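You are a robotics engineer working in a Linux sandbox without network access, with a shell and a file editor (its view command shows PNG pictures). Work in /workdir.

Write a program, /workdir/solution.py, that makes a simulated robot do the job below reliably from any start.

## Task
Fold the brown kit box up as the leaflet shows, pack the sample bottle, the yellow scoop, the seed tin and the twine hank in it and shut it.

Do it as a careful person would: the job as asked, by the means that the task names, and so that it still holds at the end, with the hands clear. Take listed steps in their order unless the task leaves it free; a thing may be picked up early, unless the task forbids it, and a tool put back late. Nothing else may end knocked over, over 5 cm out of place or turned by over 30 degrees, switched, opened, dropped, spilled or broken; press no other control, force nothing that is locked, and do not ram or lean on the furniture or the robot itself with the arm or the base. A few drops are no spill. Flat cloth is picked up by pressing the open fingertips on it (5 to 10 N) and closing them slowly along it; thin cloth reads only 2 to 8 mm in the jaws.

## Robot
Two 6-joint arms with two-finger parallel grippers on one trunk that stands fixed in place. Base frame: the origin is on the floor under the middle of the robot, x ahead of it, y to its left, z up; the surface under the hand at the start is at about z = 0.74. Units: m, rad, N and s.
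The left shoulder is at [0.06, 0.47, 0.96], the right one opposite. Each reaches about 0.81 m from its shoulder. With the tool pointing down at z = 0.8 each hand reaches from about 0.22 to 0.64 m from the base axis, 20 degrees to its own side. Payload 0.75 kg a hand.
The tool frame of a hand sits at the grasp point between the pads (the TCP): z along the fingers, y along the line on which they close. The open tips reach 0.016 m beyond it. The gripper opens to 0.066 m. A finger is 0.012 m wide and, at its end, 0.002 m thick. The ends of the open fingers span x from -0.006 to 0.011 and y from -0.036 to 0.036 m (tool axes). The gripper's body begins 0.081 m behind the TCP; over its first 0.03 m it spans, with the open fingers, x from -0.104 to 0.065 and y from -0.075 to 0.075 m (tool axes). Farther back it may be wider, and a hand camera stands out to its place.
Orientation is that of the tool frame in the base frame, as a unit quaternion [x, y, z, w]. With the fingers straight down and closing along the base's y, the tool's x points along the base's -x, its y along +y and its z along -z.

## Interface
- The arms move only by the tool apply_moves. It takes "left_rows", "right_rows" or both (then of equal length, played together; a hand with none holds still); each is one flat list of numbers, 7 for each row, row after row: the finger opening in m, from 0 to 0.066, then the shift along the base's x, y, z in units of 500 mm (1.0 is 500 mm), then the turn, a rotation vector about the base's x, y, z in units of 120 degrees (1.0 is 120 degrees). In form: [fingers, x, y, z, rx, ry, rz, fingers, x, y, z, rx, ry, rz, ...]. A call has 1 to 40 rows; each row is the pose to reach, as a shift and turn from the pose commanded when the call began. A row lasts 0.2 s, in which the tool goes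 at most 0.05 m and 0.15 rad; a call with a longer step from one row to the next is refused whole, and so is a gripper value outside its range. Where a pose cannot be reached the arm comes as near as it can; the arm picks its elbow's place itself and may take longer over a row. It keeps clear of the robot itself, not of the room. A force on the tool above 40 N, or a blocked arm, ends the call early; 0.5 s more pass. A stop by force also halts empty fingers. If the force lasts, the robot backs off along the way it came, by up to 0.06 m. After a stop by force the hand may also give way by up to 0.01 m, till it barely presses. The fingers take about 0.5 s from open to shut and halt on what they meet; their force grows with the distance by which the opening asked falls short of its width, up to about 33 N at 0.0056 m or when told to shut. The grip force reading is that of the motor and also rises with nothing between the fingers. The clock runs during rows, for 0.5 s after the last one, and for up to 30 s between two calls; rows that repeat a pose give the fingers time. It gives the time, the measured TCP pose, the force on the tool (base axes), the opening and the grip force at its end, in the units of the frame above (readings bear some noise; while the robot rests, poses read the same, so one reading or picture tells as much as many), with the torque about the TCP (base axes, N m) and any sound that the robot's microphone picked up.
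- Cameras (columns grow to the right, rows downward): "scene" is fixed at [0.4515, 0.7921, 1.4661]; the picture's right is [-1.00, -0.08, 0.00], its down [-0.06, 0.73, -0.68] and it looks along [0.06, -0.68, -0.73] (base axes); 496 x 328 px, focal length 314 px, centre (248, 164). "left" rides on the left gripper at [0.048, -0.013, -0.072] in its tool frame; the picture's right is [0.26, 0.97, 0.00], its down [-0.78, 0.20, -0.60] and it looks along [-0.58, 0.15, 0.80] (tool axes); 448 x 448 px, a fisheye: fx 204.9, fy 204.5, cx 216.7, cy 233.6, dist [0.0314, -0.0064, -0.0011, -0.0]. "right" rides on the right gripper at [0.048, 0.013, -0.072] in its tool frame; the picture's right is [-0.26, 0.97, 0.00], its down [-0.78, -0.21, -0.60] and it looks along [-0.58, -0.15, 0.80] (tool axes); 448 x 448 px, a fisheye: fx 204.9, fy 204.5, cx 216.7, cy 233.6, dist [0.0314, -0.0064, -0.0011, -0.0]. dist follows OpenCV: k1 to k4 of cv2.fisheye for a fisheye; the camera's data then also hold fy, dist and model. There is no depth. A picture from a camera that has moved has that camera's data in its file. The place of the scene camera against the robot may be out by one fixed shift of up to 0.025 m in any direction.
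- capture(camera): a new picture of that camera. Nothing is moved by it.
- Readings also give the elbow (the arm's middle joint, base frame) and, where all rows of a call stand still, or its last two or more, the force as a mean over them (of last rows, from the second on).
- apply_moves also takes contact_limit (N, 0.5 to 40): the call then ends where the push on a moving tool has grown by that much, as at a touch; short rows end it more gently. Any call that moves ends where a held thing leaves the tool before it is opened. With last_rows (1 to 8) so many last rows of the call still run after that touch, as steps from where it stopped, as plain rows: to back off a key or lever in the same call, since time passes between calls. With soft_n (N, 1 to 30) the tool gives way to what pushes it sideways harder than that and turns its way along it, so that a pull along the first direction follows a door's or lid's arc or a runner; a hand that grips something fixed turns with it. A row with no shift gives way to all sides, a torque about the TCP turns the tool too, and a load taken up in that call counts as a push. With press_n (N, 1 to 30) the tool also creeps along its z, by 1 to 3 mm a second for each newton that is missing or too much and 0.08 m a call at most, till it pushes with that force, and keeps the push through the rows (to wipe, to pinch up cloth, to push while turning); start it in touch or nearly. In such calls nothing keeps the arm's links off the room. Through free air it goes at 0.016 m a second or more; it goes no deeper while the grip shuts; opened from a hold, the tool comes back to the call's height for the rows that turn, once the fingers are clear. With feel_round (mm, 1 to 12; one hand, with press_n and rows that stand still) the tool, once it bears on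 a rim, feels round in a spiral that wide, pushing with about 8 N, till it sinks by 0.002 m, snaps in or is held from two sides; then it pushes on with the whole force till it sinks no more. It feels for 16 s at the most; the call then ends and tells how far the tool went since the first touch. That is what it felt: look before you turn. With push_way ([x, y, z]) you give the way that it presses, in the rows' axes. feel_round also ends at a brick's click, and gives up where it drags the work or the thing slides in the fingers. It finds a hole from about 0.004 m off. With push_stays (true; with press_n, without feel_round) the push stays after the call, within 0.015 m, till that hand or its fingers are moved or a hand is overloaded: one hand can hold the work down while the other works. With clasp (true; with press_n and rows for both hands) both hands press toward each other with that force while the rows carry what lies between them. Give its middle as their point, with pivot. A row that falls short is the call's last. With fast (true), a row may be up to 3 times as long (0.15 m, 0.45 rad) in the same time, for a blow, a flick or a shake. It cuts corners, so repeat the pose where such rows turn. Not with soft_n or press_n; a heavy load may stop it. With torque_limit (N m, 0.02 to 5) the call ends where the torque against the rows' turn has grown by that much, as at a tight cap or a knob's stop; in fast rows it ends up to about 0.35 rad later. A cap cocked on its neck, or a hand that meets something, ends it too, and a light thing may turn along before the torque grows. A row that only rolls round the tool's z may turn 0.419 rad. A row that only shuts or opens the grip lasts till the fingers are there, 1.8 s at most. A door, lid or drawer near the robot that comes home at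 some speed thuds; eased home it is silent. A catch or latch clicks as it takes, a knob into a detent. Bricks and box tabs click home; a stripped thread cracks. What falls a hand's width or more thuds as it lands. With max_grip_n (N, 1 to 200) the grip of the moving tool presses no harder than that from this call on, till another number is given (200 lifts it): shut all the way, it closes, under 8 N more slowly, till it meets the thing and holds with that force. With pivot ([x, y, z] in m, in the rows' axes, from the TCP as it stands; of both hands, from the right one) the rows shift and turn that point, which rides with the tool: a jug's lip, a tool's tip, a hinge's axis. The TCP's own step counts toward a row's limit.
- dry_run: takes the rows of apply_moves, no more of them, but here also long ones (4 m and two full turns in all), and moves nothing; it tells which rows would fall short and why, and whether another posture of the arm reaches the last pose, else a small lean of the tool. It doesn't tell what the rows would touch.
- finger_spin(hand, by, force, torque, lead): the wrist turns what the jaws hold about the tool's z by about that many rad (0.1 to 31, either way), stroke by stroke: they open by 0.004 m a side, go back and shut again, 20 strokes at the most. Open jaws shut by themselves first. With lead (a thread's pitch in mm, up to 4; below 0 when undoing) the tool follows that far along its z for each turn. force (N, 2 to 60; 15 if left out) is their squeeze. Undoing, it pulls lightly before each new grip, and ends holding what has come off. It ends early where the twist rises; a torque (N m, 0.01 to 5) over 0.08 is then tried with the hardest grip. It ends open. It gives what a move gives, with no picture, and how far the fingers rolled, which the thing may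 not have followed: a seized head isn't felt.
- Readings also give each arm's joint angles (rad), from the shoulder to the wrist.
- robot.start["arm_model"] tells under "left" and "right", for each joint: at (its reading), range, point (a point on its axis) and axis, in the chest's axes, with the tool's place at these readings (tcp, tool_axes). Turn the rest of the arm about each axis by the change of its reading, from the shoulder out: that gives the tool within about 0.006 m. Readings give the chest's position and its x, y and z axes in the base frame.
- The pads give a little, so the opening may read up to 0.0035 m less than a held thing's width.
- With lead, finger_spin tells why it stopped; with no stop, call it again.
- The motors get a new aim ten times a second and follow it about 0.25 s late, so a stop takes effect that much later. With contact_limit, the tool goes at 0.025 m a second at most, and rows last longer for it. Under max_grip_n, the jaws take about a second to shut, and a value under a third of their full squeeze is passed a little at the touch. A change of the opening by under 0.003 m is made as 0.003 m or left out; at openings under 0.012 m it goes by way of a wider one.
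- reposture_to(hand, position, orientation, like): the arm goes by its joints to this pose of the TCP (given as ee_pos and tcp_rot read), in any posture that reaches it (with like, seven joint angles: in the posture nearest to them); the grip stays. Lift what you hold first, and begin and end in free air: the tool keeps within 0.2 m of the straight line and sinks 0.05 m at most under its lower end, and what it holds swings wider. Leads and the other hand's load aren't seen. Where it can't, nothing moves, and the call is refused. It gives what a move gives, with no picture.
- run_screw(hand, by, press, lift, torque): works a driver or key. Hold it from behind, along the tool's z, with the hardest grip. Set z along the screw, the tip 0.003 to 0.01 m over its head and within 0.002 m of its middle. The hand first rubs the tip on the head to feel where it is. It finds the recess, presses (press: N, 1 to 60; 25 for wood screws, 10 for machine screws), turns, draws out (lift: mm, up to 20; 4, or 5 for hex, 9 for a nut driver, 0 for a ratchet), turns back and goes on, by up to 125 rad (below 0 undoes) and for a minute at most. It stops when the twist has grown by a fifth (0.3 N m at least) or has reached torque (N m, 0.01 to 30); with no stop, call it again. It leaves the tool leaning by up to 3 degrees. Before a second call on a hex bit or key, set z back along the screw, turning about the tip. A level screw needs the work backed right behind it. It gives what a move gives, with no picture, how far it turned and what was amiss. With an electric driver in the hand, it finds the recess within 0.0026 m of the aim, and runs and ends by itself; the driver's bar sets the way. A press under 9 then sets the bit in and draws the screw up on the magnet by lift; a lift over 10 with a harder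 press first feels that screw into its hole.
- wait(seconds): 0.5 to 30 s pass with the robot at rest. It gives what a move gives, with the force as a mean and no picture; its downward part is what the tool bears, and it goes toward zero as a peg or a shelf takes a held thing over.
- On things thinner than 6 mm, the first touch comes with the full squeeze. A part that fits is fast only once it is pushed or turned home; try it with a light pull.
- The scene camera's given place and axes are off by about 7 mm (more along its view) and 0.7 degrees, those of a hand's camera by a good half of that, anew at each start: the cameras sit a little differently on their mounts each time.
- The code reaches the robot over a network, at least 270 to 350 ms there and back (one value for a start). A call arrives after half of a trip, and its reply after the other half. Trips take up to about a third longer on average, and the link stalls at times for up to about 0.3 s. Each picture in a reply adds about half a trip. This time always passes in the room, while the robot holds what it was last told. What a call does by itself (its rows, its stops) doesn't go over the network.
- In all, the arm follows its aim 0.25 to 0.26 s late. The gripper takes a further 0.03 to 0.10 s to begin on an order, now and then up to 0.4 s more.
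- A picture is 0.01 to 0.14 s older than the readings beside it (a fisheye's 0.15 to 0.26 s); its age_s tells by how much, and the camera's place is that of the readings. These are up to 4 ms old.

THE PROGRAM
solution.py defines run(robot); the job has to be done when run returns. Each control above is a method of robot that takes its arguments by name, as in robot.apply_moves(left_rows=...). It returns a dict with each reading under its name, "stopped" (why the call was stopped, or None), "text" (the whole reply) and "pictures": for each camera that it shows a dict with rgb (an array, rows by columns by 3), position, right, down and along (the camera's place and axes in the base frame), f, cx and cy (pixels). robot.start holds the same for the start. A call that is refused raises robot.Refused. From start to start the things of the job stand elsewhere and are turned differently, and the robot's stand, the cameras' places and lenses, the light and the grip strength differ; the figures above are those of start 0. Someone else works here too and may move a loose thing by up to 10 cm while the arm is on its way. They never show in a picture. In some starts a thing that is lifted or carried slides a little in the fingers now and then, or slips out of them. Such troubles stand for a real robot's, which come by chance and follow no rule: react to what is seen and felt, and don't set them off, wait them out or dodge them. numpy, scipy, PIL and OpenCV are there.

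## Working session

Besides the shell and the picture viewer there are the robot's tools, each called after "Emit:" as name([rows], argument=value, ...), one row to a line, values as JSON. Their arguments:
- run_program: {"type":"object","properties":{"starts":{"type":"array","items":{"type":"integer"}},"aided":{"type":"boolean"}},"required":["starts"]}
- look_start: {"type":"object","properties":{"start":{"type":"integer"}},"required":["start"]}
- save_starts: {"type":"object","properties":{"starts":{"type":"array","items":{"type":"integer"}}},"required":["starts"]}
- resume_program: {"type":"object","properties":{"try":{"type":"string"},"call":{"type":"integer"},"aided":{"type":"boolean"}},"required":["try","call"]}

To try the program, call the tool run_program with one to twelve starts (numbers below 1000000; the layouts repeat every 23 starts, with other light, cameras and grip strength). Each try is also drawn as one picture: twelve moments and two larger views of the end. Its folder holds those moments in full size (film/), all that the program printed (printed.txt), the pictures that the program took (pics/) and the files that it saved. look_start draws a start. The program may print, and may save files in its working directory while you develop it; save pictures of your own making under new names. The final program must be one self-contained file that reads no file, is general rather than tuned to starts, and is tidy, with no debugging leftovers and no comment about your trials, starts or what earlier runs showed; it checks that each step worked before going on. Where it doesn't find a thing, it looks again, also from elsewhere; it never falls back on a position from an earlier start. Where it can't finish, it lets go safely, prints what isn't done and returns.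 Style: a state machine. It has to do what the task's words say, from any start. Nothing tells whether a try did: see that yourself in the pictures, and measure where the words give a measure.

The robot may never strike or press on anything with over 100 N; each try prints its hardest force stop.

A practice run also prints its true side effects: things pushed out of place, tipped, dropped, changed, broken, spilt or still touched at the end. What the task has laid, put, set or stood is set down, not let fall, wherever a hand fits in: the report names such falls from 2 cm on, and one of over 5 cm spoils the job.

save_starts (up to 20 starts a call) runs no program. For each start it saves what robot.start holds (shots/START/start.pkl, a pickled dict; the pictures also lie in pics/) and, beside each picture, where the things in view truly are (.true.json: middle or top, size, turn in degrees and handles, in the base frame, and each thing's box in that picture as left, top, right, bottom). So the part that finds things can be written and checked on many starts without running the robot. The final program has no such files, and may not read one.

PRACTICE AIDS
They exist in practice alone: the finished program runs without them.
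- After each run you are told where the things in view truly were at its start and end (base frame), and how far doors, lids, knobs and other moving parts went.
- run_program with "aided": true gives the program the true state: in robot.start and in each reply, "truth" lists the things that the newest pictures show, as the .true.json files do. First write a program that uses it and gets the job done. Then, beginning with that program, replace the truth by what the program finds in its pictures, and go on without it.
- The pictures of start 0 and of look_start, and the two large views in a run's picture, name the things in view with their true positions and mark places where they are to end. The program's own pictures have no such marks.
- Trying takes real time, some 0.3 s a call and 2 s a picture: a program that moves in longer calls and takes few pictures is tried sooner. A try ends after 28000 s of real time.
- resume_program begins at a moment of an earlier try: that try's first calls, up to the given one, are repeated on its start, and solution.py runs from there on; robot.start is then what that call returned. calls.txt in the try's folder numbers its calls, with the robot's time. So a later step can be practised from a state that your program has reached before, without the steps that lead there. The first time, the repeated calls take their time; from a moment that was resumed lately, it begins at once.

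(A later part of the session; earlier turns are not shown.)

```bash
cd /workdir; cat dev/lib4.py
```

```text
import math, pickle, re
import numpy as np
import cv2
from scipy.spatial.transform import Rotation as Rot
from scipy.optimize import least_squares
from scipy.ndimage import map_coordinates,gaussian_filter
np.set_printoptions(precision=4,suppress=True,linewidth=200)
rad=math.radians
def Rx(a): c,s=math.cos(a),math.sin(a);return np.array([[1,0,0],[0,c,-s],[0,s,c]])
def Ry(a): c,s=math.cos(a),math.sin(a);return np.array([[c,0,s],[0,1,0],[-s,0,c]])
def Rz(a): c,s=math.cos(a),math.sin(a);return np.array([[c,-s,0],[s,c,0],[0,0,1]])
def rv(R): return Rot.from_matrix(R).as_rotvec()
def mat(v): return Rot.from_rotvec(v).as_matrix()
DOWN=np.diag([-1.,1.,-1.])
SH={'left':np.array([0.06,0.47,0.96]),'right':np.array([0.06,-0.47,0.96])}
SG={'left':-1,'right':1}
LO=np.array([-3.054,-1.815,0.035,-3.054,-1.832,-3.054]);HI=np.array([3.054,1.2217,3.106,3.054,2.199,3.054])
def fk(h,q):
    s=SG[h];R1=Rz(s*q[0]);R2=R1@Ry(q[1]);R3=R2@Ry(q[2]);R=R3@Rz(s*q[3])@Ry(q[4])@Rz(s*q[5])
    e=SH[h]+R2@[0.0596,0,0.3];w=e+R3@[0,0,0.3]
    return w+R@[0,0,0.1997],R
def ik(h,p,R,near=None):
    s=SG[h];w=np.asarray(p)-0.1997*R[:,2]-SH[h]
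    a1=math.atan2(w[1],w[0]);r=math.hypot(w[0],w[1]);D=math.hypot(r,w[2]);L1=0.30586
    c=(L1*L1+D*D-0.09)/(2*L1*D)
    if abs(c)>1: return None
    u=math.atan2(r,w[2])-math.acos(c);psi=math.atan2(r-L1*math.sin(u),w[2]-L1*math.cos(u))
    M=(Rz(a1)@Ry(psi)).T@R
    q5=math.acos(max(-1,min(1,M[2,2])));a4=math.atan2(M[1,2],M[0,2]);a6=math.atan2(M[2,1],-M[2,0])
    q=np.array([s*a1,u-0.1961,psi-u+0.1961,s*a4,q5,s*a6])
    if near is not None:
        best=None
        for c in (q,q*[1,1,1,1,-1,1]+[0,0,0,math.pi,0,math.pi]):
            c=near+(c-near+math.pi)%(2*math.pi)-math.pi
            if best is None or abs(c-near).sum()<abs(best-near).sum(): best=c
        q=best
    return q
KJ=np.array([105,127,225,45,88,10.]);DEAD=np.array([2.8,18.6,7,2.7,3.7,3])/1000;FRIC=np.array([.25,2.32,1.6,.09,.32,.03])
def jac(h,q):
    s=SG[h];R2=Rz(s*q[0])@Ry(q[1]);R3=R2@Ry(q[2]);R4=R3@Rz(s*q[3]);Z=(R4@Ry(q[4]))[:,2]
    e=R2@[0.0596,0,0.3];w=e+R3[:,2]*0.3;p=w+Z*0.1997;ax=np.array([[0,0,s],R2[:,1],R2[:,1],s*R3[:,2],R4[:,1],s*Z])
    return np.r_[np.cross(ax,[p,p,p-e,p-w,p-w,p-w]).T,ax.T]
def sag(h,q):
    a,b=math.sin(q[1]),math.sin(q[1]+q[2]);return -1.4*jac(h,q)[2]/KJ+[0,0.017*a+0.0133*b,0.004*b,0,0,0]
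def bias(q):
    a,b=math.sin(q[1]),math.sin(q[1]+q[2]);return np.array([0,-.66*a-.55*b,-.29*b,0,0,0])
LOGF=open('out.txt','w') if __name__!='__main__' else None
DETF=open('det.txt','w') if __name__!='__main__' else None
def det(*a): print(*a,file=DETF,flush=True)
def log(*a):
    det(*a)
    print(*a,file=LOGF,flush=True)
class Stop(Exception): pass
class Arm:
    def __init__(s,h):
        s.h=h;s.mid=np.zeros(6);s.w=np.zeros(6);s.s=np.zeros(6);s.still=np.zeros(6);s.lost=True
        s.dp=np.zeros(3);s.D=np.eye(3);s.g=0.066
class Bot:
    def __init__(s,robot,state=None):
        s.r=robot;s.last=robot.start;s.log=[];s.texts=[];s.calls=[];s.T={};s.A={h:Arm(h) for h in SH}
        for h,a in s.A.items(): s.resync(h);a.g=s.last[h+'_gripper_width']
        s.upd(robot.start);s.trk=Tracker();s.seen={}
    def upd(s,r):
        for t in r.get('truth',[]) or []: s.T[t['name'].replace('brown kit box ','')]=t
    def qm(s,h):
        q=np.array(s.last[h+'_joint angles'])[[0,1,3,4,5,6]]
        return ik(h,s.last[h+'_ee_pos'],fk(h,q)[1],q)
    def meas(s,h):
        return np.array(s.last[h+'_ee_pos']),fk(h,np.array(s.last[h+'_joint angles'])[[0,1,3,4,5,6]])[1]
    def true(s,h):
        a=s.A[h];p,R=s.meas(h);return p+a.dp,a.D@R
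    def read(s,h): return np.array(s.last.get(h+'_mean force',s.last[h+'_contact_force']))
    def felt(s,h,sign=None):
        q=s.qm(h);return s.read(h)+(np.linalg.inv(jac(h,q).T)@(FRIC*(s.A[h].s if sign is None else sign)+bias(q)))[:3]
    def guess(s,h):
        q=s.qm(h);F=s.read(h);M=np.array(s.last[h+'_moment'])-np.cross(0.1997*fk(h,q)[1][:,2],F)
        return fk(h,q-sag(h,q)-(jac(h,q).T@np.r_[F,M]+bias(q))/KJ)
    def resync(s,h):
        a=s.A[h];q=s.qm(h);a.cmd=s.guess(h);a.q=q;a.pose=s.true(h);a.s=np.zeros(6);a.w=np.zeros(6);a.lost=True
    def repost(s,h,p,R):
        a=s.A[h];q=ik(h,p-a.dp,a.D.T@R);c=fk(h,q-sag(h,q))
        s.last=s.r.reposture_to(hand=h,position=[float(x) for x in c[0]],orientation=[float(x) for x in Rot.from_matrix(c[1]).as_quat()],like=[float(x) for x in np.insert(q,2,0)])
        a.cmd=c;a.q=q;a.pose=(np.array(p,float),R);a.s=np.zeros(6);a.mid[:]=0;a.lost=False
    def expand(s,h,wps,v,w):
        a=s.A[h];p,R=a.pose;g=a.g;out=[];W=a.w
        for wp in wps:
            p1=p if wp[0] is None else np.asarray(wp[0],float);R1=R if wp[1] is None else wp[1];g1=g if len(wp)<3 or wp[2] is None else wp[2]
            d=rv(R1@R.T);n=max(1,math.ceil(np.linalg.norm(p1-p)/v-1e-6),math.ceil(np.linalg.norm(d)/w-1e-6),wp[3] if len(wp)>3 else 1)
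            W1=wp[4] if len(wp)>4 else W if wp[0] is None else np.zeros(6)
            for i in range(1,n+1): out.append((p+(p1-p)*i/n,mat(d*i/n)@R,g+(g1-g)*i/n,W+(W1-W)*i/n))
            p,R,g,W=p1,R1,g1,W1
        return out
    def move(s,v=0.024,w=0.11,opts={},adapt=False,go_on=True,**hs):
        seq={h:s.expand(h,x,v,w) for h,x in hs.items()};n=max(len(x) for x in seq.values());aims={};plan={}
        for h,x in seq.items():
            x+=[x[-1]]*(n-len(x));a=s.A[h];q=a.q;plan[h]=[]
            for p,R,g,W in x:
                q=ik(h,p-a.dp,a.D.T@R,q)
                if q is None or (q>HI).any() or (q<LO).any() or abs(q[4])<0.2: raise RuntimeError(f'unreachable {h} {p} {q}')
                plan[h].append(q)
        for h,x in seq.items():
            a=s.A[h];aims[h]=[]
            for q,(p,R,g,W) in zip(plan[h],x):
                dq=q-a.q;a.still=np.where(abs(dq)<0.0005,a.still+1,0);a.s=np.clip(a.s+dq/0.002,-1,1)
                if np.linalg.norm(W[:3])>1: a.s=np.where(a.still>1,a.s*0.3,a.s)
                a.q=q;aims[h].append(fk(h,q-a.mid-sag(h,q)+DEAD*a.s+jac(h,q).T@W/KJ)+(g,))
            a.pose=x[-1][:2];a.g=x[-1][2];a.w=x[-1][3]
        i=0;rows={h:[] for h in seq};prev={h:s.A[h].cmd for h in seq}
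        for k in range(n):
            m=max(max(np.linalg.norm(aims[h][k][0]-prev[h][0])/0.048,np.linalg.norm(rv(aims[h][k][1]@prev[h][1].T))/0.145) for h in seq);m=max(1,math.ceil(m))
            for h in seq:
                p,R,g=aims[h][k];p0,R0=prev[h][:2];d=rv(R@R0.T)
                rows[h]+=[(p0+(p-p0)*j/m,mat(d*j/m)@R0,g) for j in range(1,m+1)];prev[h]=aims[h][k]
        n=len(next(iter(rows.values())))
        while i<n:
            k=min(n,i+40)
            for h,x in rows.items():
                for j in range(i,k):
                    if np.linalg.norm(rv(x[j][1]@s.A[h].cmd[1].T))>2.6: k=j;break
            arg={}
            for h,x in rows.items():
                p0,R0=s.A[h].cmd;r=[]
                for p,R,g in x[i:k]: r+=[min(0.066,max(0.,float(g)))]+list(map(float,(p-p0)/0.5))+list(map(float,rv(R@R0.T)/rad(120)))
                arg[h+'_rows']=r
            s.last=s.r.apply_moves(**arg,**opts)
            for h,x in rows.items(): s.A[h].cmd=x[k-1][:2]
            for l in s.last['text'].split('\n'):
                if not l.startswith(('clock','left_','right_','chest','left joints','right joints','stops so')): (det if 'held thing' in l else log)('  !',l[11:70] if l.startswith('stopped') else l[:150],k-i)
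            if s.last['stopped']:
                keep={h:(s.A[h].pose,s.A[h].q,s.A[h].w) for h in seq}
                for h in seq: s.resync(h)
                if not('held thing' in s.last['text'] and go_on): return False
                for h in seq: s.A[h].pose,s.A[h].q,s.A[h].w=keep[h]
                j=int(re.search(r'stopped in row (\d+)',s.last['text']).group(1));i=min(i+j,n-1)
                while max(max(np.linalg.norm(rows[h][i][0]-s.A[h].cmd[0])/0.048,np.linalg.norm(rv(rows[h][i][1]@s.A[h].cmd[1].T))/0.145) for h in seq)>1:
                    for h in seq: (p,R,g),(p0,R0)=rows[h][i],s.A[h].cmd;rows[h].insert(i,((p+p0)/2,mat(rv(R@R0.T)/2)@R0,g))
                    n+=1
                continue
            i=k
            for h in seq:
                a=s.A[h];p,R=s.guess(h);m=s.meas(h);off=np.linalg.norm(p-a.cmd[0])*1000,np.linalg.norm(rv(R@a.cmd[1].T))*1000
                s.texts.append((s.last['clock'],h,np.round(off),np.round([np.linalg.norm(m[0]-a.cmd[0])*1000,np.linalg.norm(rv(m[1]@a.cmd[1].T))*1000]),s.last['text']))
        for h in seq:
            a=s.A[h];e=s.qm(h)-a.q
            s.calls.append(dict(h=h,q=a.q.copy(),e=e,s=a.s.copy(),aim=a.q-a.mid+DEAD*a.s,adapt=adapt,F=s.last.get(h+'_mean force')))
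            if adapt: a.mid=0.5*a.mid+0.5*(a.mid+e)*(1 if a.lost else 0.7)
        return True
    def cap(s,c,tag=''):
        r=s.r.capture(camera=c);s.texts.append((r.get('clock'),c,None,None,r['text']));s.upd(r);pic=r['pictures'][c]
        s.log.append(dict(cam=c,tag=tag,pic=pic,truth=r.get('truth'),last={k:v for k,v in s.last.items() if k not in('pictures','truth','text')}))
        return pic
    def save(s): pickle.dump(s.log,open('log.pkl','wb'));pickle.dump(s.calls,open('calls.pkl','wb'));pickle.dump(s.texts,open('texts.pkl','wb'))
    def st(s,h,tag=''):
        p,R=s.true(h);c,C=s.A[h].pose
        log(tag,h[0],'z',p[2].round(4),'err',((p-c)*1000).round(1),np.degrees(rv(R@C.T)).round(1),'F',np.array(s.last.get(h+'_mean force',s.last[h+'_contact_force'])).round(0),'g',s.last[h+'_gripper_width'],s.last[h+'_grasp_force'])
    def angles(s):
        b=s.T['brown kit box']
        log('   box',b['centre'],b['yaw'],b['tilt'],{''.join(x[0] for x in n.split()):t['now'] for n,t in s.T.items() if 'now' in t and abs(t['now'])>0.5})
    def frame(s):
        c,R=s.trk.box();return c/1000,R
def project(pic,P,pose=None):
    C=np.array([pic['right'],pic['down'],pic['along']]);o=pic['position']
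    if pose is not None: o,C=pose[0],pose[1].T
    X=(np.asarray(P)-o)@C.T
    if 'dist' in pic:
        r=np.hypot(X[...,0],X[...,1]);th=np.arctan2(r,X[...,2]);k=pic['dist'];t2=th*th
        s=th*(1+t2*(k[0]+t2*(k[1]+t2*(k[2]+t2*k[3]))))/np.maximum(r,1e-9)
        return np.stack([pic['f']*X[...,0]*s+pic['cx'],pic['fy']*X[...,1]*s+pic['cy']],-1)
    return np.stack([pic['f']*X[...,0]/X[...,2]+pic['cx'],pic['f']*X[...,1]/X[...,2]+pic['cy']],-1)
FINGER=np.array([[[1.4,-59.8,16],[9.8,-33,16],[-0.4,-33,16],[-36.4,-46.1,16]],[[1.7,68.9,16],[9.8,33,16],[-0.4,33,16],[-32.1,53.8,16]]])/1000
def mountfit(B,h,pic):
    p,R=B.meas(h);o=R.T@(pic['position']-p);C=R.T@np.array([pic['right'],pic['down'],pic['along']]).T
    P=[];N=[];F=[];sg=np.array([1,-SG[h],1]);half=B.last[h+'_gripper_width']/2
    for f in (0,1):
        m=FINGER[f]*sg;m[:,1]-=np.sign(m[1,1])*(0.033-half);cen=m.mean(0)
        for a,b,ts in ((m[1],m[0],np.arange(1.5,12,1)),(m[1],m[2],np.arange(2,8.5,0.6)),(m[2],m[3],np.arange(2,14,1.2))):
            d=(b-a)/np.linalg.norm(b-a);n=np.array([d[1],-d[0],0]);n*=np.sign(n@(a-cen))
            for t in ts: P.append(a+d*t/1000);N.append(n);F.append(d)
    P=np.array(P);N=np.array(N);F=np.array(F);S=pic['rgb'].astype(float).sum(2);I=gaussian_filter(np.log(S+30),0.6);S=gaussian_filter(S,0.5)
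    pr=lambda X,d:project(pic,X,(o+d,C));u=pr(P,0);t=pr(P+F*5e-4,0)-u;n=np.c_[t[:,1],-t[:,0]];n/=np.linalg.norm(n,axis=1)[:,None];n*=np.sign((n*(pr(P+N*5e-4,0)-u)).sum(1))[:,None]
    g=lambda I,q:map_coordinates(I,[q[...,1],q[...,0]],order=1)
    a=np.arange(-9,9.1,1.0)/1000;ds=np.stack(np.meshgrid(a,a,a*1.6),-1).reshape(-1,3)@C.T;u=project(pic,P-ds[:,None],(o,C))
    sc=np.clip(g(I,u+2.5*n)-g(I,u-2.5*n),-.5,.7).mean(1)+np.clip(g(I,u+n)-g(I,u-n),-.5,.7).mean(1);d=ds[sc.argmax()]
    for i in range(3):
        s=np.arange(-3,3.01,.25);u=pr(P,d);w=np.maximum(np.gradient(g(S,u[:,None]+n[:,None]*s[:,None]),axis=1),0)**2+1e-9;E=u+n*((w*s).sum(1)/w.sum(1))[:,None]
        r=least_squares(lambda x:((pr(P,x/1000)-E)*n).sum(1),d*1000,loss='cauchy',f_scale=0.5);d=r.x/1000
    B.A[h].mount=d;det('mount',h,(d*1000).round(1),sc.max().round(2),np.median(abs(r.fun)).round(2))
class Crease:
    def __init__(s,c,Rb,at,out,cam):
        s.o=c+Rb@np.array([at[0],at[1],0])/1000;s.ex=Rb@np.array([out[0],out[1],0.]);s.xt=Rb@np.array([cam[0],cam[1],0.])
    def pose(s,x,z,tilt,g,gc=None,side=-1,N=0,n=1,T=0,on=None):
        t=rad(tilt);Z=s.ex*math.sin(t)-np.array([0,0,math.cos(t)]);u=s.ex*math.cos(t)+np.array([0,0,math.sin(t)])
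        R=np.array([s.xt,np.cross(Z,s.xt),Z]).T
        arm=(side*u*g/2+16*Z+4.7*s.xt)/1000;F=np.array([0,0,-N])-T*s.ex
        return s.o+(s.ex*x+np.array([0,0,z]))/1000-arm,R,(g if gc is None else gc)/1000,n,np.r_[F,np.cross(arm if on is None else arm+(on-side)*u*g/2000,F)]
    def tips(s,B,h):
        p,R=B.true(h);g=B.last[h+'_gripper_width'];out=[]
        for k in (1,-1):
            t=p+R@[0.0047,k*g/2,0.016]-s.o;out.append([round(float(t@s.ex*1000),1),round(float(t[2]*1000),1)])
        return sorted(out)
    def tilt(s,B,h):
        Z=B.true(h)[1][:,2];return math.degrees(math.atan2(Z@s.ex,-Z[2]))
```

```bash
cd /workdir; cat dev/exp.py dev/f4.py
```

```text
HOLD=(None,None,None,2)
def grip(B,h): return round(B.last[h+'_gripper_width']*1000,1),B.last[h+'_grasp_force']
def short(n): return n[:2]+n[-1] if n[-1] in 'LR' else n[:3]
def look(B,h,tag='',aid=True):
    pic=B.cap(h,str(tag));a=B.A[h];T=B.trk;p,R=B.meas(h)
    if not hasattr(a,'mount'): mountfit(B,h,pic)
    if h in B.seen:
        p0,R0=B.seen[h];d=np.linalg.norm(p-p0)/0.05+np.linalg.norm(rv(R@R0.T))/0.3;T.loosen(HAND[h],np.array([1,1,1,.5,.5,.5])*min(0.5+d,3))
    B.seen[h]=(p,R);b=B.T['brown kit box'];t=1+b['tilt']
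    for i,v,sd in ((0,b['centre'][0]*1000,1),(1,b['centre'][1]*1000,1),(5,b['yaw'],.5)): T.set(i,v,sd)
    T.set(2,b['centre'][2]*1000-1.5 if b['centre'][2]>0.7425 else 740,.2 if b['centre'][2]<0.7425 else 1);T.set(3,0,b['tilt']+.1);T.set(4,0,b['tilt']+.1)
    for n,w in TRUTH.items():
        if w in B.T: T.set(n,B.T[w]['now'],.5)
    v=View(pic,p,R,a.mount);q=T.update([(h,v)]);B.log[-1].update(x=T.x.copy(),mount=a.mount,pR=(p,R))
    old=(a.dp,a.D);a.dp,a.D=T.hand(h);a.pose=(a.pose[0]+a.dp-old[0],a.D@old[1].T@a.pose[1])
    return q
def state(B):
    b=B.T['brown kit box']
    return f"box {int(b['centre'][0]*1000)},{int(b['centre'][1]*1000)},{int(b['centre'][2]*1000)-741} {int(b['yaw'])} t{b['tilt']} "+' '.join(f"{short(n)}={B.T[w]['now']}" for n,w in TRUTH.items() if w in B.T and abs(B.T[w]['now'])>0.9 and (B.T[w]['now']!=B.said.get(n) or 0)) + (B.said.update({n:B.T[w]['now'] for n,w in TRUTH.items() if w in B.T}) or '')
def rep(B,h,K,tag,cal=False):
    if cal: q=look(B,h,tag)
    else: B.cap(h,str(tag))
    (det if tag in('top','drag') else log)(tag,K.tips(B,h) if K else '',force(B,h,K),'g',*grip(B,h),state(B),(q[0],round(q[1],2)) if cal else '')
def crease(B,at,out,cam):
    return Crease(*B.frame(),at,out,cam)
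def run(robot):
    B=Bot(robot);B.said={}
    try: job(B)
    except Exception:
        import traceback;log(traceback.format_exc()[-500:])
    B.save()
def straddle(K,L,a,th,beta,sq=0,N=0,n=1,side=-1):
    t,b=rad(th),rad(beta);e=(L-a)*math.sin(b)-3*math.cos(b);g=(L-a)*math.cos(b)+3*math.sin(b)-0.05*e
    x,z=a*math.cos(t)-1.5*math.sin(t),1.5+a*math.sin(t)+1.5*math.cos(t)
    if side>0: return K.pose(x+g*math.cos(t-b),z+g*math.sin(t-b),th-beta,g-sq,side=1,n=n)
    return K.pose(x,z,th-beta,g,g-sq,N=N,n=n)

FLAPS={'sideR':((101.5,0),(1,0),43.5),'sideL':((-101.5,0),(-1,0),43.5),'inner':((0,-109.5),(0,-1),46.5),'flap':((0,232.5),(0,1),35),'wingR':((96.6,185),(1,0),33.4),'wingL':((-96.6,185),(-1,0),33.4)}
def angle(B,n): return B.T[TRUTH[n]]['now']+(B.T[TRUTH['top']]['now'] if n=='inner' else 0)
def pick_cam(B,h,at,out,poses):
    best=None
    for s in (1,-1):
        cam=(-out[1]*s,out[0]*s);K=crease(B,at,out,cam);q=B.A[h].q;cost=0
        for a in poses:
            q1=ik(h,*K.pose(*a)[:2])
            if q1 is None or (q1>HI-.08).any() or (q1<LO+.08).any() or q1[4]<0.3: cost=1e9;break
            cost+=abs(q1-q).max()+0.5*abs(q1[5]);q=q1
        if best is None or cost<best[0]: best=(cost,cam)
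    return best[1] if best[0]<1e8 else None
def travel(B,h,p,R,g):
    a=B.A[h];z=max(p[2],a.pose[0][2],0.825)
    if a.lost: B.move(**{h:[(np.r_[a.pose[0][:2],z],None)]});B.repost(h,np.r_[p[:2],z],R)
    q0=ik(h,np.r_[a.pose[0][:2],z]-a.dp,a.D.T@a.pose[1],a.q);q1=ik(h,np.r_[p[:2],z]-a.dp,a.D.T@R)
    n=max(1,int(abs(q1-q0).max()/0.3));way=[(np.r_[a.pose[0][:2],z],None)]
    for i in range(1,n+1):
        P,Q=fk(h,q0+(q1-q0)*i/n);way.append((np.r_[(P+a.dp)[:2],z],a.D@Q,g))
    B.move(v=0.045,w=0.14,adapt=True,**{h:way+[(p,R,g),HOLD]})
def bite(L,d,th,e):
    x=L*math.cos(rad(th))+d+1.5*math.sin(rad(th));y=L*math.sin(rad(th))-1.5-1.5*math.cos(rad(th));r=math.hypot(x,y)
    return math.degrees(math.atan2(y,x)-math.asin(e/r)),math.sqrt(r*r-e*e)
def force(B,h,K=None):
    F=B.felt(h)
    if K: F=[F@K.ex,F@K.xt,F[2]]
    return f'{np.linalg.norm(B.read(h)):.0f}:'+','.join(f'{x:.0f}' for x in F)
def lever(B,h,name,cam,N=14,top=54):
    at,out,L=FLAPS[name];K=crease(B,at,out,cam)
    travel(B,h,*K.pose(L+3,20,-2,66,side=1)[:3]);look(B,h,'hover');K=crease(B,at,out,cam);th0=angle(B,name)
    if th0>19: return th0
    xe=L*math.cos(rad(th0))+1.5*math.sin(rad(th0));d=66-xe-2.5;t=-2.0;e=max(0,L*math.sin(rad(th0))-0.7)
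    B.move(v=0.008,**{h:[K.pose(-d,10,t,66),K.pose(-d,3,t,66),K.pose(-d,3,t,66,N=N,T=1,n=3),HOLD]});t0=K.tilt(B,h)
    look(B,h,'down');K=crease(B,at,out,cam);tp=K.tips(B,h);t1=K.tilt(B,h);K.o=K.o+[0,0,(tp[0][1]-3)/1000]
    r=K.o[:2]-SH[h][:2];psi=math.degrees(math.acos(unit(r)@K.ex[:2]));d=-tp[0][0];g=66-max(0,tp[1][0]-xe-2.5);ps=[]
    for i in range(4):
        g-=5.3 if i==0 else 3.1
        B.move(**{h:[K.pose(-d,3,t,B.A[h].g*1000,N=N,T=2,n=2),K.pose(-d,3,t,d+xe,g,N=N,T=2),HOLD]});w,f=grip(B,h);ps.append((w,f,round(K.tilt(B,h),1)));d=min(d,w-xe+1)
        if f>6: break
        t+=0.5
    out=[];off=t+2.6-0.6;th=th0
    if f>4:
        for stop in (th0+15,top):
            way=[]
            while th<stop:
                th+=2.5 if stop<top else 4;t,gc=bite(L,d,th,e)
                if gc-g<(3.4 if th<th0+4 else 4.4): g-=3.1;d-=0.3
                way.append(K.pose(-d,3,t+off,gc,g,N=N,T=min(7,2+(th-th0))))
            ok=B.move(**{h:way+[HOLD]});B.cap(h);out.append((round(angle(B,name)),grip(B,h)[1],force(B,h)))
            if grip(B,h)[1]<2 or not ok: break
    t=K.tilt(B,h);w=grip(B,h)[0]
    B.move(**{h:[K.pose(-d,3,t,w,w+3,N=3,n=2),K.pose(-d,5,t,min(w+8,66),n=2),K.pose(-d,20,max(t-10,0),66,n=2),K.pose(-d,45,0,66),HOLD]});look(B,h,'free')
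    log(f'{name} psi{psi:.0f} r{np.linalg.norm(r):.2f} from {th0:.1f} t {t0:.1f}/{t1:.1f}',tp,ps,out,'->',round(angle(B,name),1));return angle(B,name)
def W(B,p): c,Rb=B.frame();return c+Rb@np.array(p,float)/1000
def drag(B,h,at,to):
  for i in range(2):
    c,Rb=B.frame();d=np.r_[np.array(to)-c[:2],0]
    if np.linalg.norm(d)<0.014: return
    cam=pick_cam(B,h,at,(1,0),[(0,3,0,40)]);K=crease(B,at,(1,0),cam)
    travel(B,h,*K.pose(0,15,0,40,side=0)[:3]);a=[K.pose(0,3,0,40,side=0),K.pose(0,3,0,40,side=0,N=6,n=2)];K.o=K.o+d+unit(d)*0.008
    B.move(v=0.016,**{h:a+[K.pose(0,3,0,40,side=0,N=6),HOLD]});det('   lag',K.tips(B,h));K.o=K.o-unit(d)*0.008
    B.move(**{h:[K.pose(0,3,0,40,side=0,n=2),K.pose(0,60,0,66,side=0),HOLD]});rep(B,h,None,'drag',1)
def twist(B,h,name,cam,tilt=54,N=2):
    at,out,L=FLAPS[name];K=crease(B,at,out,cam);th=angle(B,name);t0=max(th-48,-25);be=th-t0;xe=L*math.cos(rad(th))+1
    a=L-27
    while 1.5+a*math.sin(rad(th))+1.5+((L-a)*math.cos(rad(be))+2)*math.sin(rad(t0))<2.5: a+=0.5
    travel(B,h,*K.pose(xe+5,L*math.sin(rad(th))+8,t0,40,side=1)[:3]);look(B,h,'above');K=crease(B,at,out,cam);a2=max(a,L-23)
    way=[K.pose(xe+3,4,t0,40,side=1),straddle(K,L,a,th,be,-12,side=1),straddle(K,L,a,th,be,n=2)]+[straddle(K,L,a+1,th+k,be) for k in (10,20,30)]
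    B.move(v=0.009,**{h:way+[HOLD]});rep(B,h,K,'   in')
    way=[straddle(K,L,a2,t+b,b,sq,N=N) for t,b,sq in ((t0+35,58,1),(t0+39,66,2),(t0+43,74,3),(t0+49,82,4),(36,88,6),(tilt,90,8))]
    B.move(w=0.09,**{h:way+[HOLD]});rep(B,h,K,'   twist')
    B.move(w=0.12,**{h:[straddle(K,L,a2,t+90,90,8,N=1) for t in (40,25,10)]+[K.pose(0,a2+2,0,20,side=0,n=2),K.pose(0,70,0,40,side=0),HOLD]});rep(B,h,None,'   free',1)
def two(B,I,O,sign,N=0,gc=None,n=1):
    """Tips at I and O (box mm)."""
    I,O=W(B,I),W(B,O);g=np.linalg.norm(O-I);y=(O-I)/g;Z=unit(-UP+y*y[2]);y=y*sign;R=np.array([np.cross(y,Z),y,Z]).T
    p=(I+O)/2-R@[0.0047,0,0.016];F=np.array([0,0,-N])
    return p,R,g if gc is None else gc/1000,n,np.r_[F,np.cross(I-p,F)]
def ear(B,h,sx,sy,N=10):
    P=np.array([24,29.]);loc=lambda q,z:(sx*(101.5-q[0]),sy*(63.3-q[1]),z)
    path=[(-21,-14),(-9,-20),(6,-22),(20,-14),(28,-2),(31,12),(29.5,22.5)];best=None
    for sign in (1,-1):
        qs=[ik(h,*two(B,loc(P,3),loc(q,6),sign)[:2]) for q in path]
        if any(q is None for q in qs): continue
        cost=max(abs(q[5]) for q in qs)+10*max(abs(a-b).max()>2 for a,b in zip(qs,qs[1:]))
        if best is None or cost<best[0]: best=(cost,sign)
    sign=best[1];pose=lambda q,z,up=0,**k:two(B,loc(P,3+up),loc(q,z+up),sign,**k)
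    travel(B,h,*pose(path[0],7,52)[:3]);rep(B,h,None,'ear',1)
    zs=[3+np.linalg.norm(P-q)*0.07 for q in path]
    B.move(v=0.012,**{h:[pose(path[0],7,52),pose(path[0],7),pose(path[0],7,N=N,n=2)]+[pose(q,z,N=N,n=2) for q,z in zip(path[1:5],zs[1:])]+[HOLD]});rep(B,h,None,'   90')
    B.move(**{h:[pose(q,z,N=N,n=2) for q,z in zip(path[5:],zs[5:])]+[pose(path[-1],zs[-1],N=N,gc=2,n=2),HOLD]});rep(B,h,None,'   in')
    B.move(**{h:[pose(path[5],zs[5],N=N,n=2),pose(path[4],zs[4],N=N,n=2),pose(path[3],zs[3],N=4,n=2),pose(path[3],zs[3],3,n=2),pose(path[3],zs[3],60),HOLD]});rep(B,h,None,'   free',1)
def raise_flap(B,h,name,**k):
    at,out,L=FLAPS[name];cam=pick_cam(B,h,at,out,[(-20,30,0,66),(-20,3,45,60),(15,10,-20,20),(-15,15,54,5)])
    for i in range(4):
        if lever(B,h,name,cam)>19: break
    twist(B,h,name,cam,**k)
def wake(B,h='left'):
    B.cap('scene');B.repost('right',np.array([0.35,-0.3,0.95]),DOWN);B.repost(h,np.array([0.42,0.25,0.93]),DOWN);rep(B,h,None,'top',1)
FLAT=-2.3;DWELL=0
def kept(th): return max(0,0.63*th-8.7)
def dirn(a): return np.array([math.cos(rad(a)),math.sin(rad(a))])
class Flap:
    """A panel seen along its crease: u outward, z up, in mm."""
    def __init__(s,B,name):
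        s.name=name;s.at,s.out,s.L=SPOTS[name];s.rest=(B.trk.angle('top'),B.trk.angle('inner'))
    def outline(s,th):
        a,b=s.rest;links={'inner':[(7,th/2),(39.5,th)],'front':[(43,th),(7,th+a),(0.1,th+a+b)]}.get(s.name,[(s.L,th)]);p=np.array([0,1.5]);pts=[]
        for l,a in links: pts+=[p+x*dirn(a)+1.5*dirn(a-90) for x in np.linspace(0,l,int(l)+2)];p=p+l*dirn(a)
        return np.array(pts)
    def corner(s,th): return s.outline(th)[-1]
    def kept(s,th): return 2*kept(th/2) if s.name=='inner' else kept(th)
    def gap(s,d,th,t):
        r=s.outline(th)-[-d,3];u=r@dirn(t);up=r@dirn(t+90)>-0.3;up[-1]=True
        return u[up].max()
    def lean(s,d,th,e):
        r=s.outline(min(th,110))-[-d,3];x,z=r[-1];a,b=s.outline(th)[-10]-[-d,3]
        t=math.degrees(math.atan2(z,x)-math.asin(min(e/math.hypot(x,z),1)))+max(0,th-110)*0.6
        return min(t,50,max(12,math.degrees(math.atan2(b,a))) if th>100 else 50)
def settle(B,h):
    if np.linalg.norm(B.true(h)[0]-B.A[h].pose[0])>0.011: log('  ! off');p,R=B.A[h].pose;B.resync(h);B.move(**{h:[(p,R),HOLD]})
#        squeeze, lifts from (<2, <6, more), set for a full fold, end, need, farthest inner tip
RECIPE={'sid':(12,(28,45,58),19,140,72,26),'win':(12,(28,45,58),5,164,86,38),'fla':(17,(28,45,58),5,168,88,40),'inn':(14,(37,50,65),22,178,86,42),'fro':(18,(40,50,60),22,84,33,26)}
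def fold(B,h,name,cam,N=14):
    S=Flap(B,name);at,out=S.at,S.out;K=crease(B,at,out,cam);th0=angle(B,name);P,lifts,ripe,end,need,far=RECIPE[name[:3]]
    room=lambda th:min(63.3-S.outline(min(th,90))[:,0].max(),far);high=lambda th:(62 if name=='front' else 0)+max(25,S.corner(th)[1]+12)
    D=room(th0);travel(B,h,*K.pose(-D,high(th0),FLAT,66)[:3]);look(B,h,'hover');K=crease(B,at,out,cam)
    r=K.o[:2]-SH[h][:2];line=f'{name} psi{math.degrees(math.acos(unit(r)@K.ex[:2])):.0f} r{np.linalg.norm(r):.2f}';det(line);way=[];t0=B.last['clock']
    for cycle in range(10):
        B.move(v=0.008,**{h:way+[K.pose(-D,3,FLAT,66),K.pose(-D,3,FLAT,66,N=N,n=2),(None,None,None,3)]});f0=force(B,h,K);c0=K.o.copy()
        look(B,h,'down');K=crease(B,at,out,cam);tp=K.tips(B,h);slid=(K.o-c0)@K.ex*1000;th0=angle(B,name);d=-tp[0][0];t=FLAT;line+=f' {th0:.0f}';S=Flap(B,name)
        if abs(tp[0][1]-3)>5 or d<5:
            line+=' miss';det('  miss',tp);D=room(th0);way=[K.pose(-D,high(th0),FLAT,66,n=4)];continue
        K.o=K.o+[0,0,(tp[0][1]-3)/1000]
        xe=S.outline(min(th0,90))[:,0].max();e=S.corner(th0)[1];g=min(d+xe,63.5)+0.3;ps=[];soft=th0>=(24 if name=='inner' else 12)
        if not soft:
            for i in range(4):
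                g-=3.1
                B.move(**{h:[K.pose(-d,3,t,d+xe,g,N=N,T=4),HOLD]});w,f=grip(B,h);ps.append(f)
                if f>(P-2 if th0<2 else 4): break
                t+=0.4
            d=min(d,w-xe+1+f/15)
        else: g=grip(B,h)[0]
        full=th0>ripe;line+=f" {'Z' if full else 'A' if th0<2 else 'B'}"
        top=end if full else lifts[int(th0>=2)+int(th0>=6)];th=th0-2.5*soft;up=[];off=t-S.lean(d,th0,e) if th0<60 else 0
        while th<top:
            th=min(top,th+(2.5 if th<min(th0+25,50) else 4.5 if th<70 else 7));t=S.lean(d,th,e)+off*max(0,1-(th-th0)/70) if th0<60 else min(FLAT+(th-th0),S.lean(d,th,0))
            G=S.gap(d,th,t);sq=np.interp(th,[20,60,100],[P/4.5,P/6.5,2.5])+(3 if th<65 or name=='front' else 0)
            if G-g<sq: g-=max(3.1,sq-(G-g));d-=0.5*(th<70)
            up.append((th,t,G,K.pose(-d,3,t,G,max(g,0),N=N,T=np.interp(th,[0,60,130,160],[4,5,5,1]))))
        rows=[u[3] for u in up];ok=B.move(opts=dict(max_grip_n=P),**{h:rows[:1]+[HOLD]*int(soft)+rows[1:]+[HOLD]*int(full)});DWELL and B.r.wait(seconds=DWELL);B.cap(h,name);a=(round(angle(B,name)),[round(angle(B,k)) for k in ('top','fearR','fearL')]*(name in('inner','front')),grip(B,h),force(B,h,K),K.tips(B,h)[0],round(K.tilt(B,h)));way=[];low=S.kept(top)
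        line+=f'>{a[0]:.0f}'+'!'*int(a[0]<top-12)
        if ok:
            for th,t,G,_ in up[-2::-1]:
                if th<low-2: break
                if th<70 and len(way)%2==0 and th>low+8: way.append(None);continue
                if G-g>np.interp(th-low,[0,15],[4.5,5.5]): g+=max(3.1,G-g-3)
                way.append(K.pose(-d,3,t,G,g,N=N*0.65,T=min(2,(th-low)/4)))
            way=[w for w in way if w]
        else: t=K.tilt(B,h);G=grip(B,h)[0]
        way+=[K.pose(-d,3,t,G,min(66,G+5),N=N/3,n=2)]
        det(f'  {th0:.1f} I{tp[0]} s{slid:.0f} {f0}',ps,'->',top,*a,'' if ok else 'STOP')
        if full:
            G=min(66,d+max(0,S.outline(low)[:,0].max())+12);t=max(low-90,FLAT)
            B.move(opts=dict(max_grip_n=200),**{h:way+[K.pose(-d,6,t,G,n=2),K.pose(-d,max(62,S.corner(low)[1]+15+35*(name=='front')),0,G),HOLD]});look(B,h,'free');th0=angle(B,name);way=[];K=crease(B,at,out,cam);D=room(th0)
            if th0>=need: break
            way=[K.pose(-D,max(58,high(th0)),FLAT,66,n=3)]
        else:
            B.move(opts=dict(max_grip_n=200),**{h:way+[K.pose(-d,6,max(FLAT,t-6),66,n=2),K.pose(-d,8,FLAT,66,n=2),HOLD]});settle(B,h);look(B,h,'up');K=crease(B,at,out,cam);th0=angle(B,name);D=room(th0);way=[K.pose(-D,8,FLAT,66,n=2)]
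    else: B.move(**{h:way+[K.pose(-D,62,0,66)]})
    log(line,f'= {th0:.0f} in {B.last["clock"]-t0:.0f}s');return th0>=need
def hull(B):
    fr=panel_frames(B.trk.x[ANG]);return np.concatenate([np.c_[np.array(PANELS[n][3]),np.zeros(len(PANELS[n][3]))]@fr[0][k].T+fr[1][k] for k,n in enumerate(NAMES)])[:,:2]/1000
SPOTS=dict(FLAPS,front=((0,-66.5),(0,-1),46),fearR=((90,-55),None,0),fearL=((-90,-55),None,0),bearR=((90,55),None,0),bearL=((-90,55),None,0))
def ease(c,yaw,name):
    """How well the left arm works at this panel, for boxes at c turned by yaw: under 0 it cannot."""
    at,out,L=SPOTS[name];z=np.exp(1j*np.radians(yaw));p=c+z*complex(*at)/1000;u=p-complex(*SH['left'][:2]);r=abs(u)
    m=[(r-0.30)/0.09,(0.56-r)/0.07,(p.real-0.31)/0.02,(0.545-p.imag)/0.02]
    if out:
        ex=z*complex(*out);psi=np.degrees(abs(np.angle(ex/u)));e=p+ex*(L+4)/1000;w=p-ex*0.17
        m+=[(psi-36)/25,(e.real-0.305)/0.015,(0.545-e.imag)/0.015,(0.575-abs(w-complex(*SH['left'][:2])))/0.06,(w.real-0.27)/0.03,(abs(w-complex(*SH['left'][:2]))-0.24)/0.05,(0.66-w.real)/0.03,0.3+(165-psi)/45]
        if name=='front': m+=[(125-psi)/25]
    return np.minimum(np.min(m,0),1)
def arrange(B,names,turn=True):
    c,Rb=B.frame();c0=complex(*c[:2]);y0=B.trk.x[5]
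    if min(ease(c0,y0,n) for n in names[:1+(names[0]=='inner')])>(0.45 if turn else 0.15): return
    X,Y,A=np.meshgrid(np.arange(0.33,0.56,0.01),np.arange(0.16,0.52,0.01),y0+(np.arange(-175,176,5.) if turn else np.zeros(1)),indexing='ij');C=(X+1j*Y).ravel();A=A.ravel()
    H=hull(B);P=C[:,None]+np.exp(1j*np.radians(A))[:,None]*(H[:,0]+1j*H[:,1]);now=c0+np.exp(1j*rad(y0))*(H[:,0]+1j*H[:,1])
    ok=(P.imag.min(1)>min(0.14,now.imag.min() if not turn else 1))&(P.real.max(1)<0.665)&(P.real.min(1)>0.2);score=0;run=np.ones(len(C),bool)
    for i,n in enumerate(names):
        e=ease(C,A,n);run&=e>(0.55 if i else 0.1);score=score+run*((0.3+e)*(2 if i==0 else 0.6))
    score=np.where(ok,score-abs(A-y0)/300-abs(C-c0)*2,-9)
    for k in np.argsort(-score)[:600:3]:
        plan=carry_plan(B,C[k],A[k]) if turn else 1
        if plan: break
    det('arrange',names[0],np.round(C[k],2),round(A[k]),[round(float(ease(C[k],A[k],n)),1) for n in names])
    if turn: carry(B,*plan)
    else: drag(B,'left',(0,0),(C[k].real,C[k].imag))
def carry_plan(B,to,yaw,h='left'):
    c,Rb=B.frame();c0=complex(*c[:2]);y0=B.trk.x[5];best=None;n=max(2,int(abs(yaw-y0)/12),int(abs(to-c0)/0.03));H=hull(B);H=H[:,0]+1j*H[:,1];path=[]
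    for f in np.linspace(0,1,n+1):
        a=y0+(yaw-y0)*f;z=np.exp(1j*rad(a));mid=(c0+np.exp(1j*rad(y0))*0.05j)*(1-f)+(to+np.exp(1j*rad(yaw))*0.05j)*f;p=mid-z*0.05j;P=p+z*H
        if 0<f<1: p+=1j*max(0,min(0.14,(c0+np.exp(1j*rad(y0))*H).imag.min())-P.imag.min())-max(0,P.real.max()-0.665)
        path.append((np.array([p.real,p.imag,0.74]),Rz(rad(a))))
    for name in ('sideR','sideL'):
        th=angle(B,name);at,out,L=FLAPS[name];at=(at[0],25)
        if th<60: continue
        for s in (1,-1):
            pose=lambda fr,a,g,up=0,at=at,out=out,s=s,th=th:Crease(*fr,at,out,(0,s)).pose(a*math.cos(rad(th)),1.5+a*math.sin(rad(th))+up,(th-90)*0.7,g,side=0)[:3]
            qs=[ik(h,*pose(path[0],62,0)[:2])]+[ik(h,*pose(fr,20,0)[:2]) for fr in path]+[ik(h,*pose(path[-1],62,0)[:2])]
            if any(q is None for q in qs): continue
            qs=np.unwrap(qs,axis=0);cost=abs(qs[:,5]).max()+0.3*abs(qs[0]-B.A[h].q).max()
            if (qs>HI-.1).any() or (qs<LO+.1).any() or qs[:,4].min()<0.28 or min(pose(fr,20,0)[0][0] for fr in path)<0.28: continue
            if best is None or cost<best[0]: best=(cost,pose)
    return best and (best[1],path)
def carry(B,pose,path,h='left'):
    travel(B,h,*pose(B.frame(),58,36));look(B,h,'carry');fr=B.frame()
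    B.move(v=0.012,**{h:[pose(fr,20,36),pose(fr,20,0)+(3,),HOLD]});w=grip(B,h)
    B.move(v=0.02,w=0.1,**{h:[pose(fr,20,0,4)]+[pose(f,20,0,4) for f in path[1:]]+[pose(path[-1],20,0,1)+(3,),pose(path[-1],20,36,1)+(3,),pose(path[-1],60,36),HOLD]});look(B,h,'carried')
    det('  carried',w,state(B),f't={B.last["clock"]:.0f}')
def do_fold(B,name,**k):
    h='left';at,out,L=SPOTS[name];cam=pick_cam(B,h,at,out,[(-20,30,0,66),(-20,3,15,60),(-20,3,30,60),(-25,3,50,20)]);return fold(B,h,name,cam,**k)
def ear(B,name,N=15,h='left'):
    sx,sy=np.sign(SPOTS[name][0]);P=np.array([12,33.]);loc=lambda q,z:(sx*(101.5-q[0]),sy*(63.3-q[1]),z)
    path=[(-36,-8),(-24,-19),(-9,-24),(6,-23),(20,-14),(28,-2),(29,8),(28.5,14)];best=None
    for sign in (1,-1):
        qs=[ik(h,*two(B,loc(P,3),loc(q,6),sign)[:2]) for q in path]
        if any(q is None for q in qs): continue
        cost=max(abs(q[5]) for q in qs)+10*max(abs(a-b).max()>2 for a,b in zip(qs,qs[1:]))
        if best is None or cost<best[0]: best=(cost,sign)
    sign=best[1];pose=lambda q,z,up=0,**k:two(B,loc(P,3+up),loc(q,z+up),sign,**k);t0=B.last['clock']
    travel(B,h,*pose(path[0],7,52)[:3]);look(B,h,'ear');y0=B.trk.x[5];zs=[3+np.linalg.norm(P-q)*0.07 for q in path]
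    B.move(v=0.012,**{h:[pose(path[0],7,52),pose(path[0],7),pose(path[0],7,N=N,n=2)]+[pose(q,z,N=N,n=2) for q,z in zip(path[1:],zs[1:])]+[HOLD]});B.cap(h,name);a=angle(B,name),grip(B,h),force(B,h)
    B.move(**{h:[pose(path[k],zs[k],N=N,n=2) for k in (6,5)]+[pose(path[4],zs[4],N=N,n=2),pose((12,-24),7,N=4,n=2),pose((12,-24),7,3,n=2),pose((12,-24),7,60),HOLD]});look(B,h,'free')
    log(name,*a,'=',angle(B,name),f'turned {B.trk.x[5]-y0:.0f} in {B.last["clock"]-t0:.0f}s')
```

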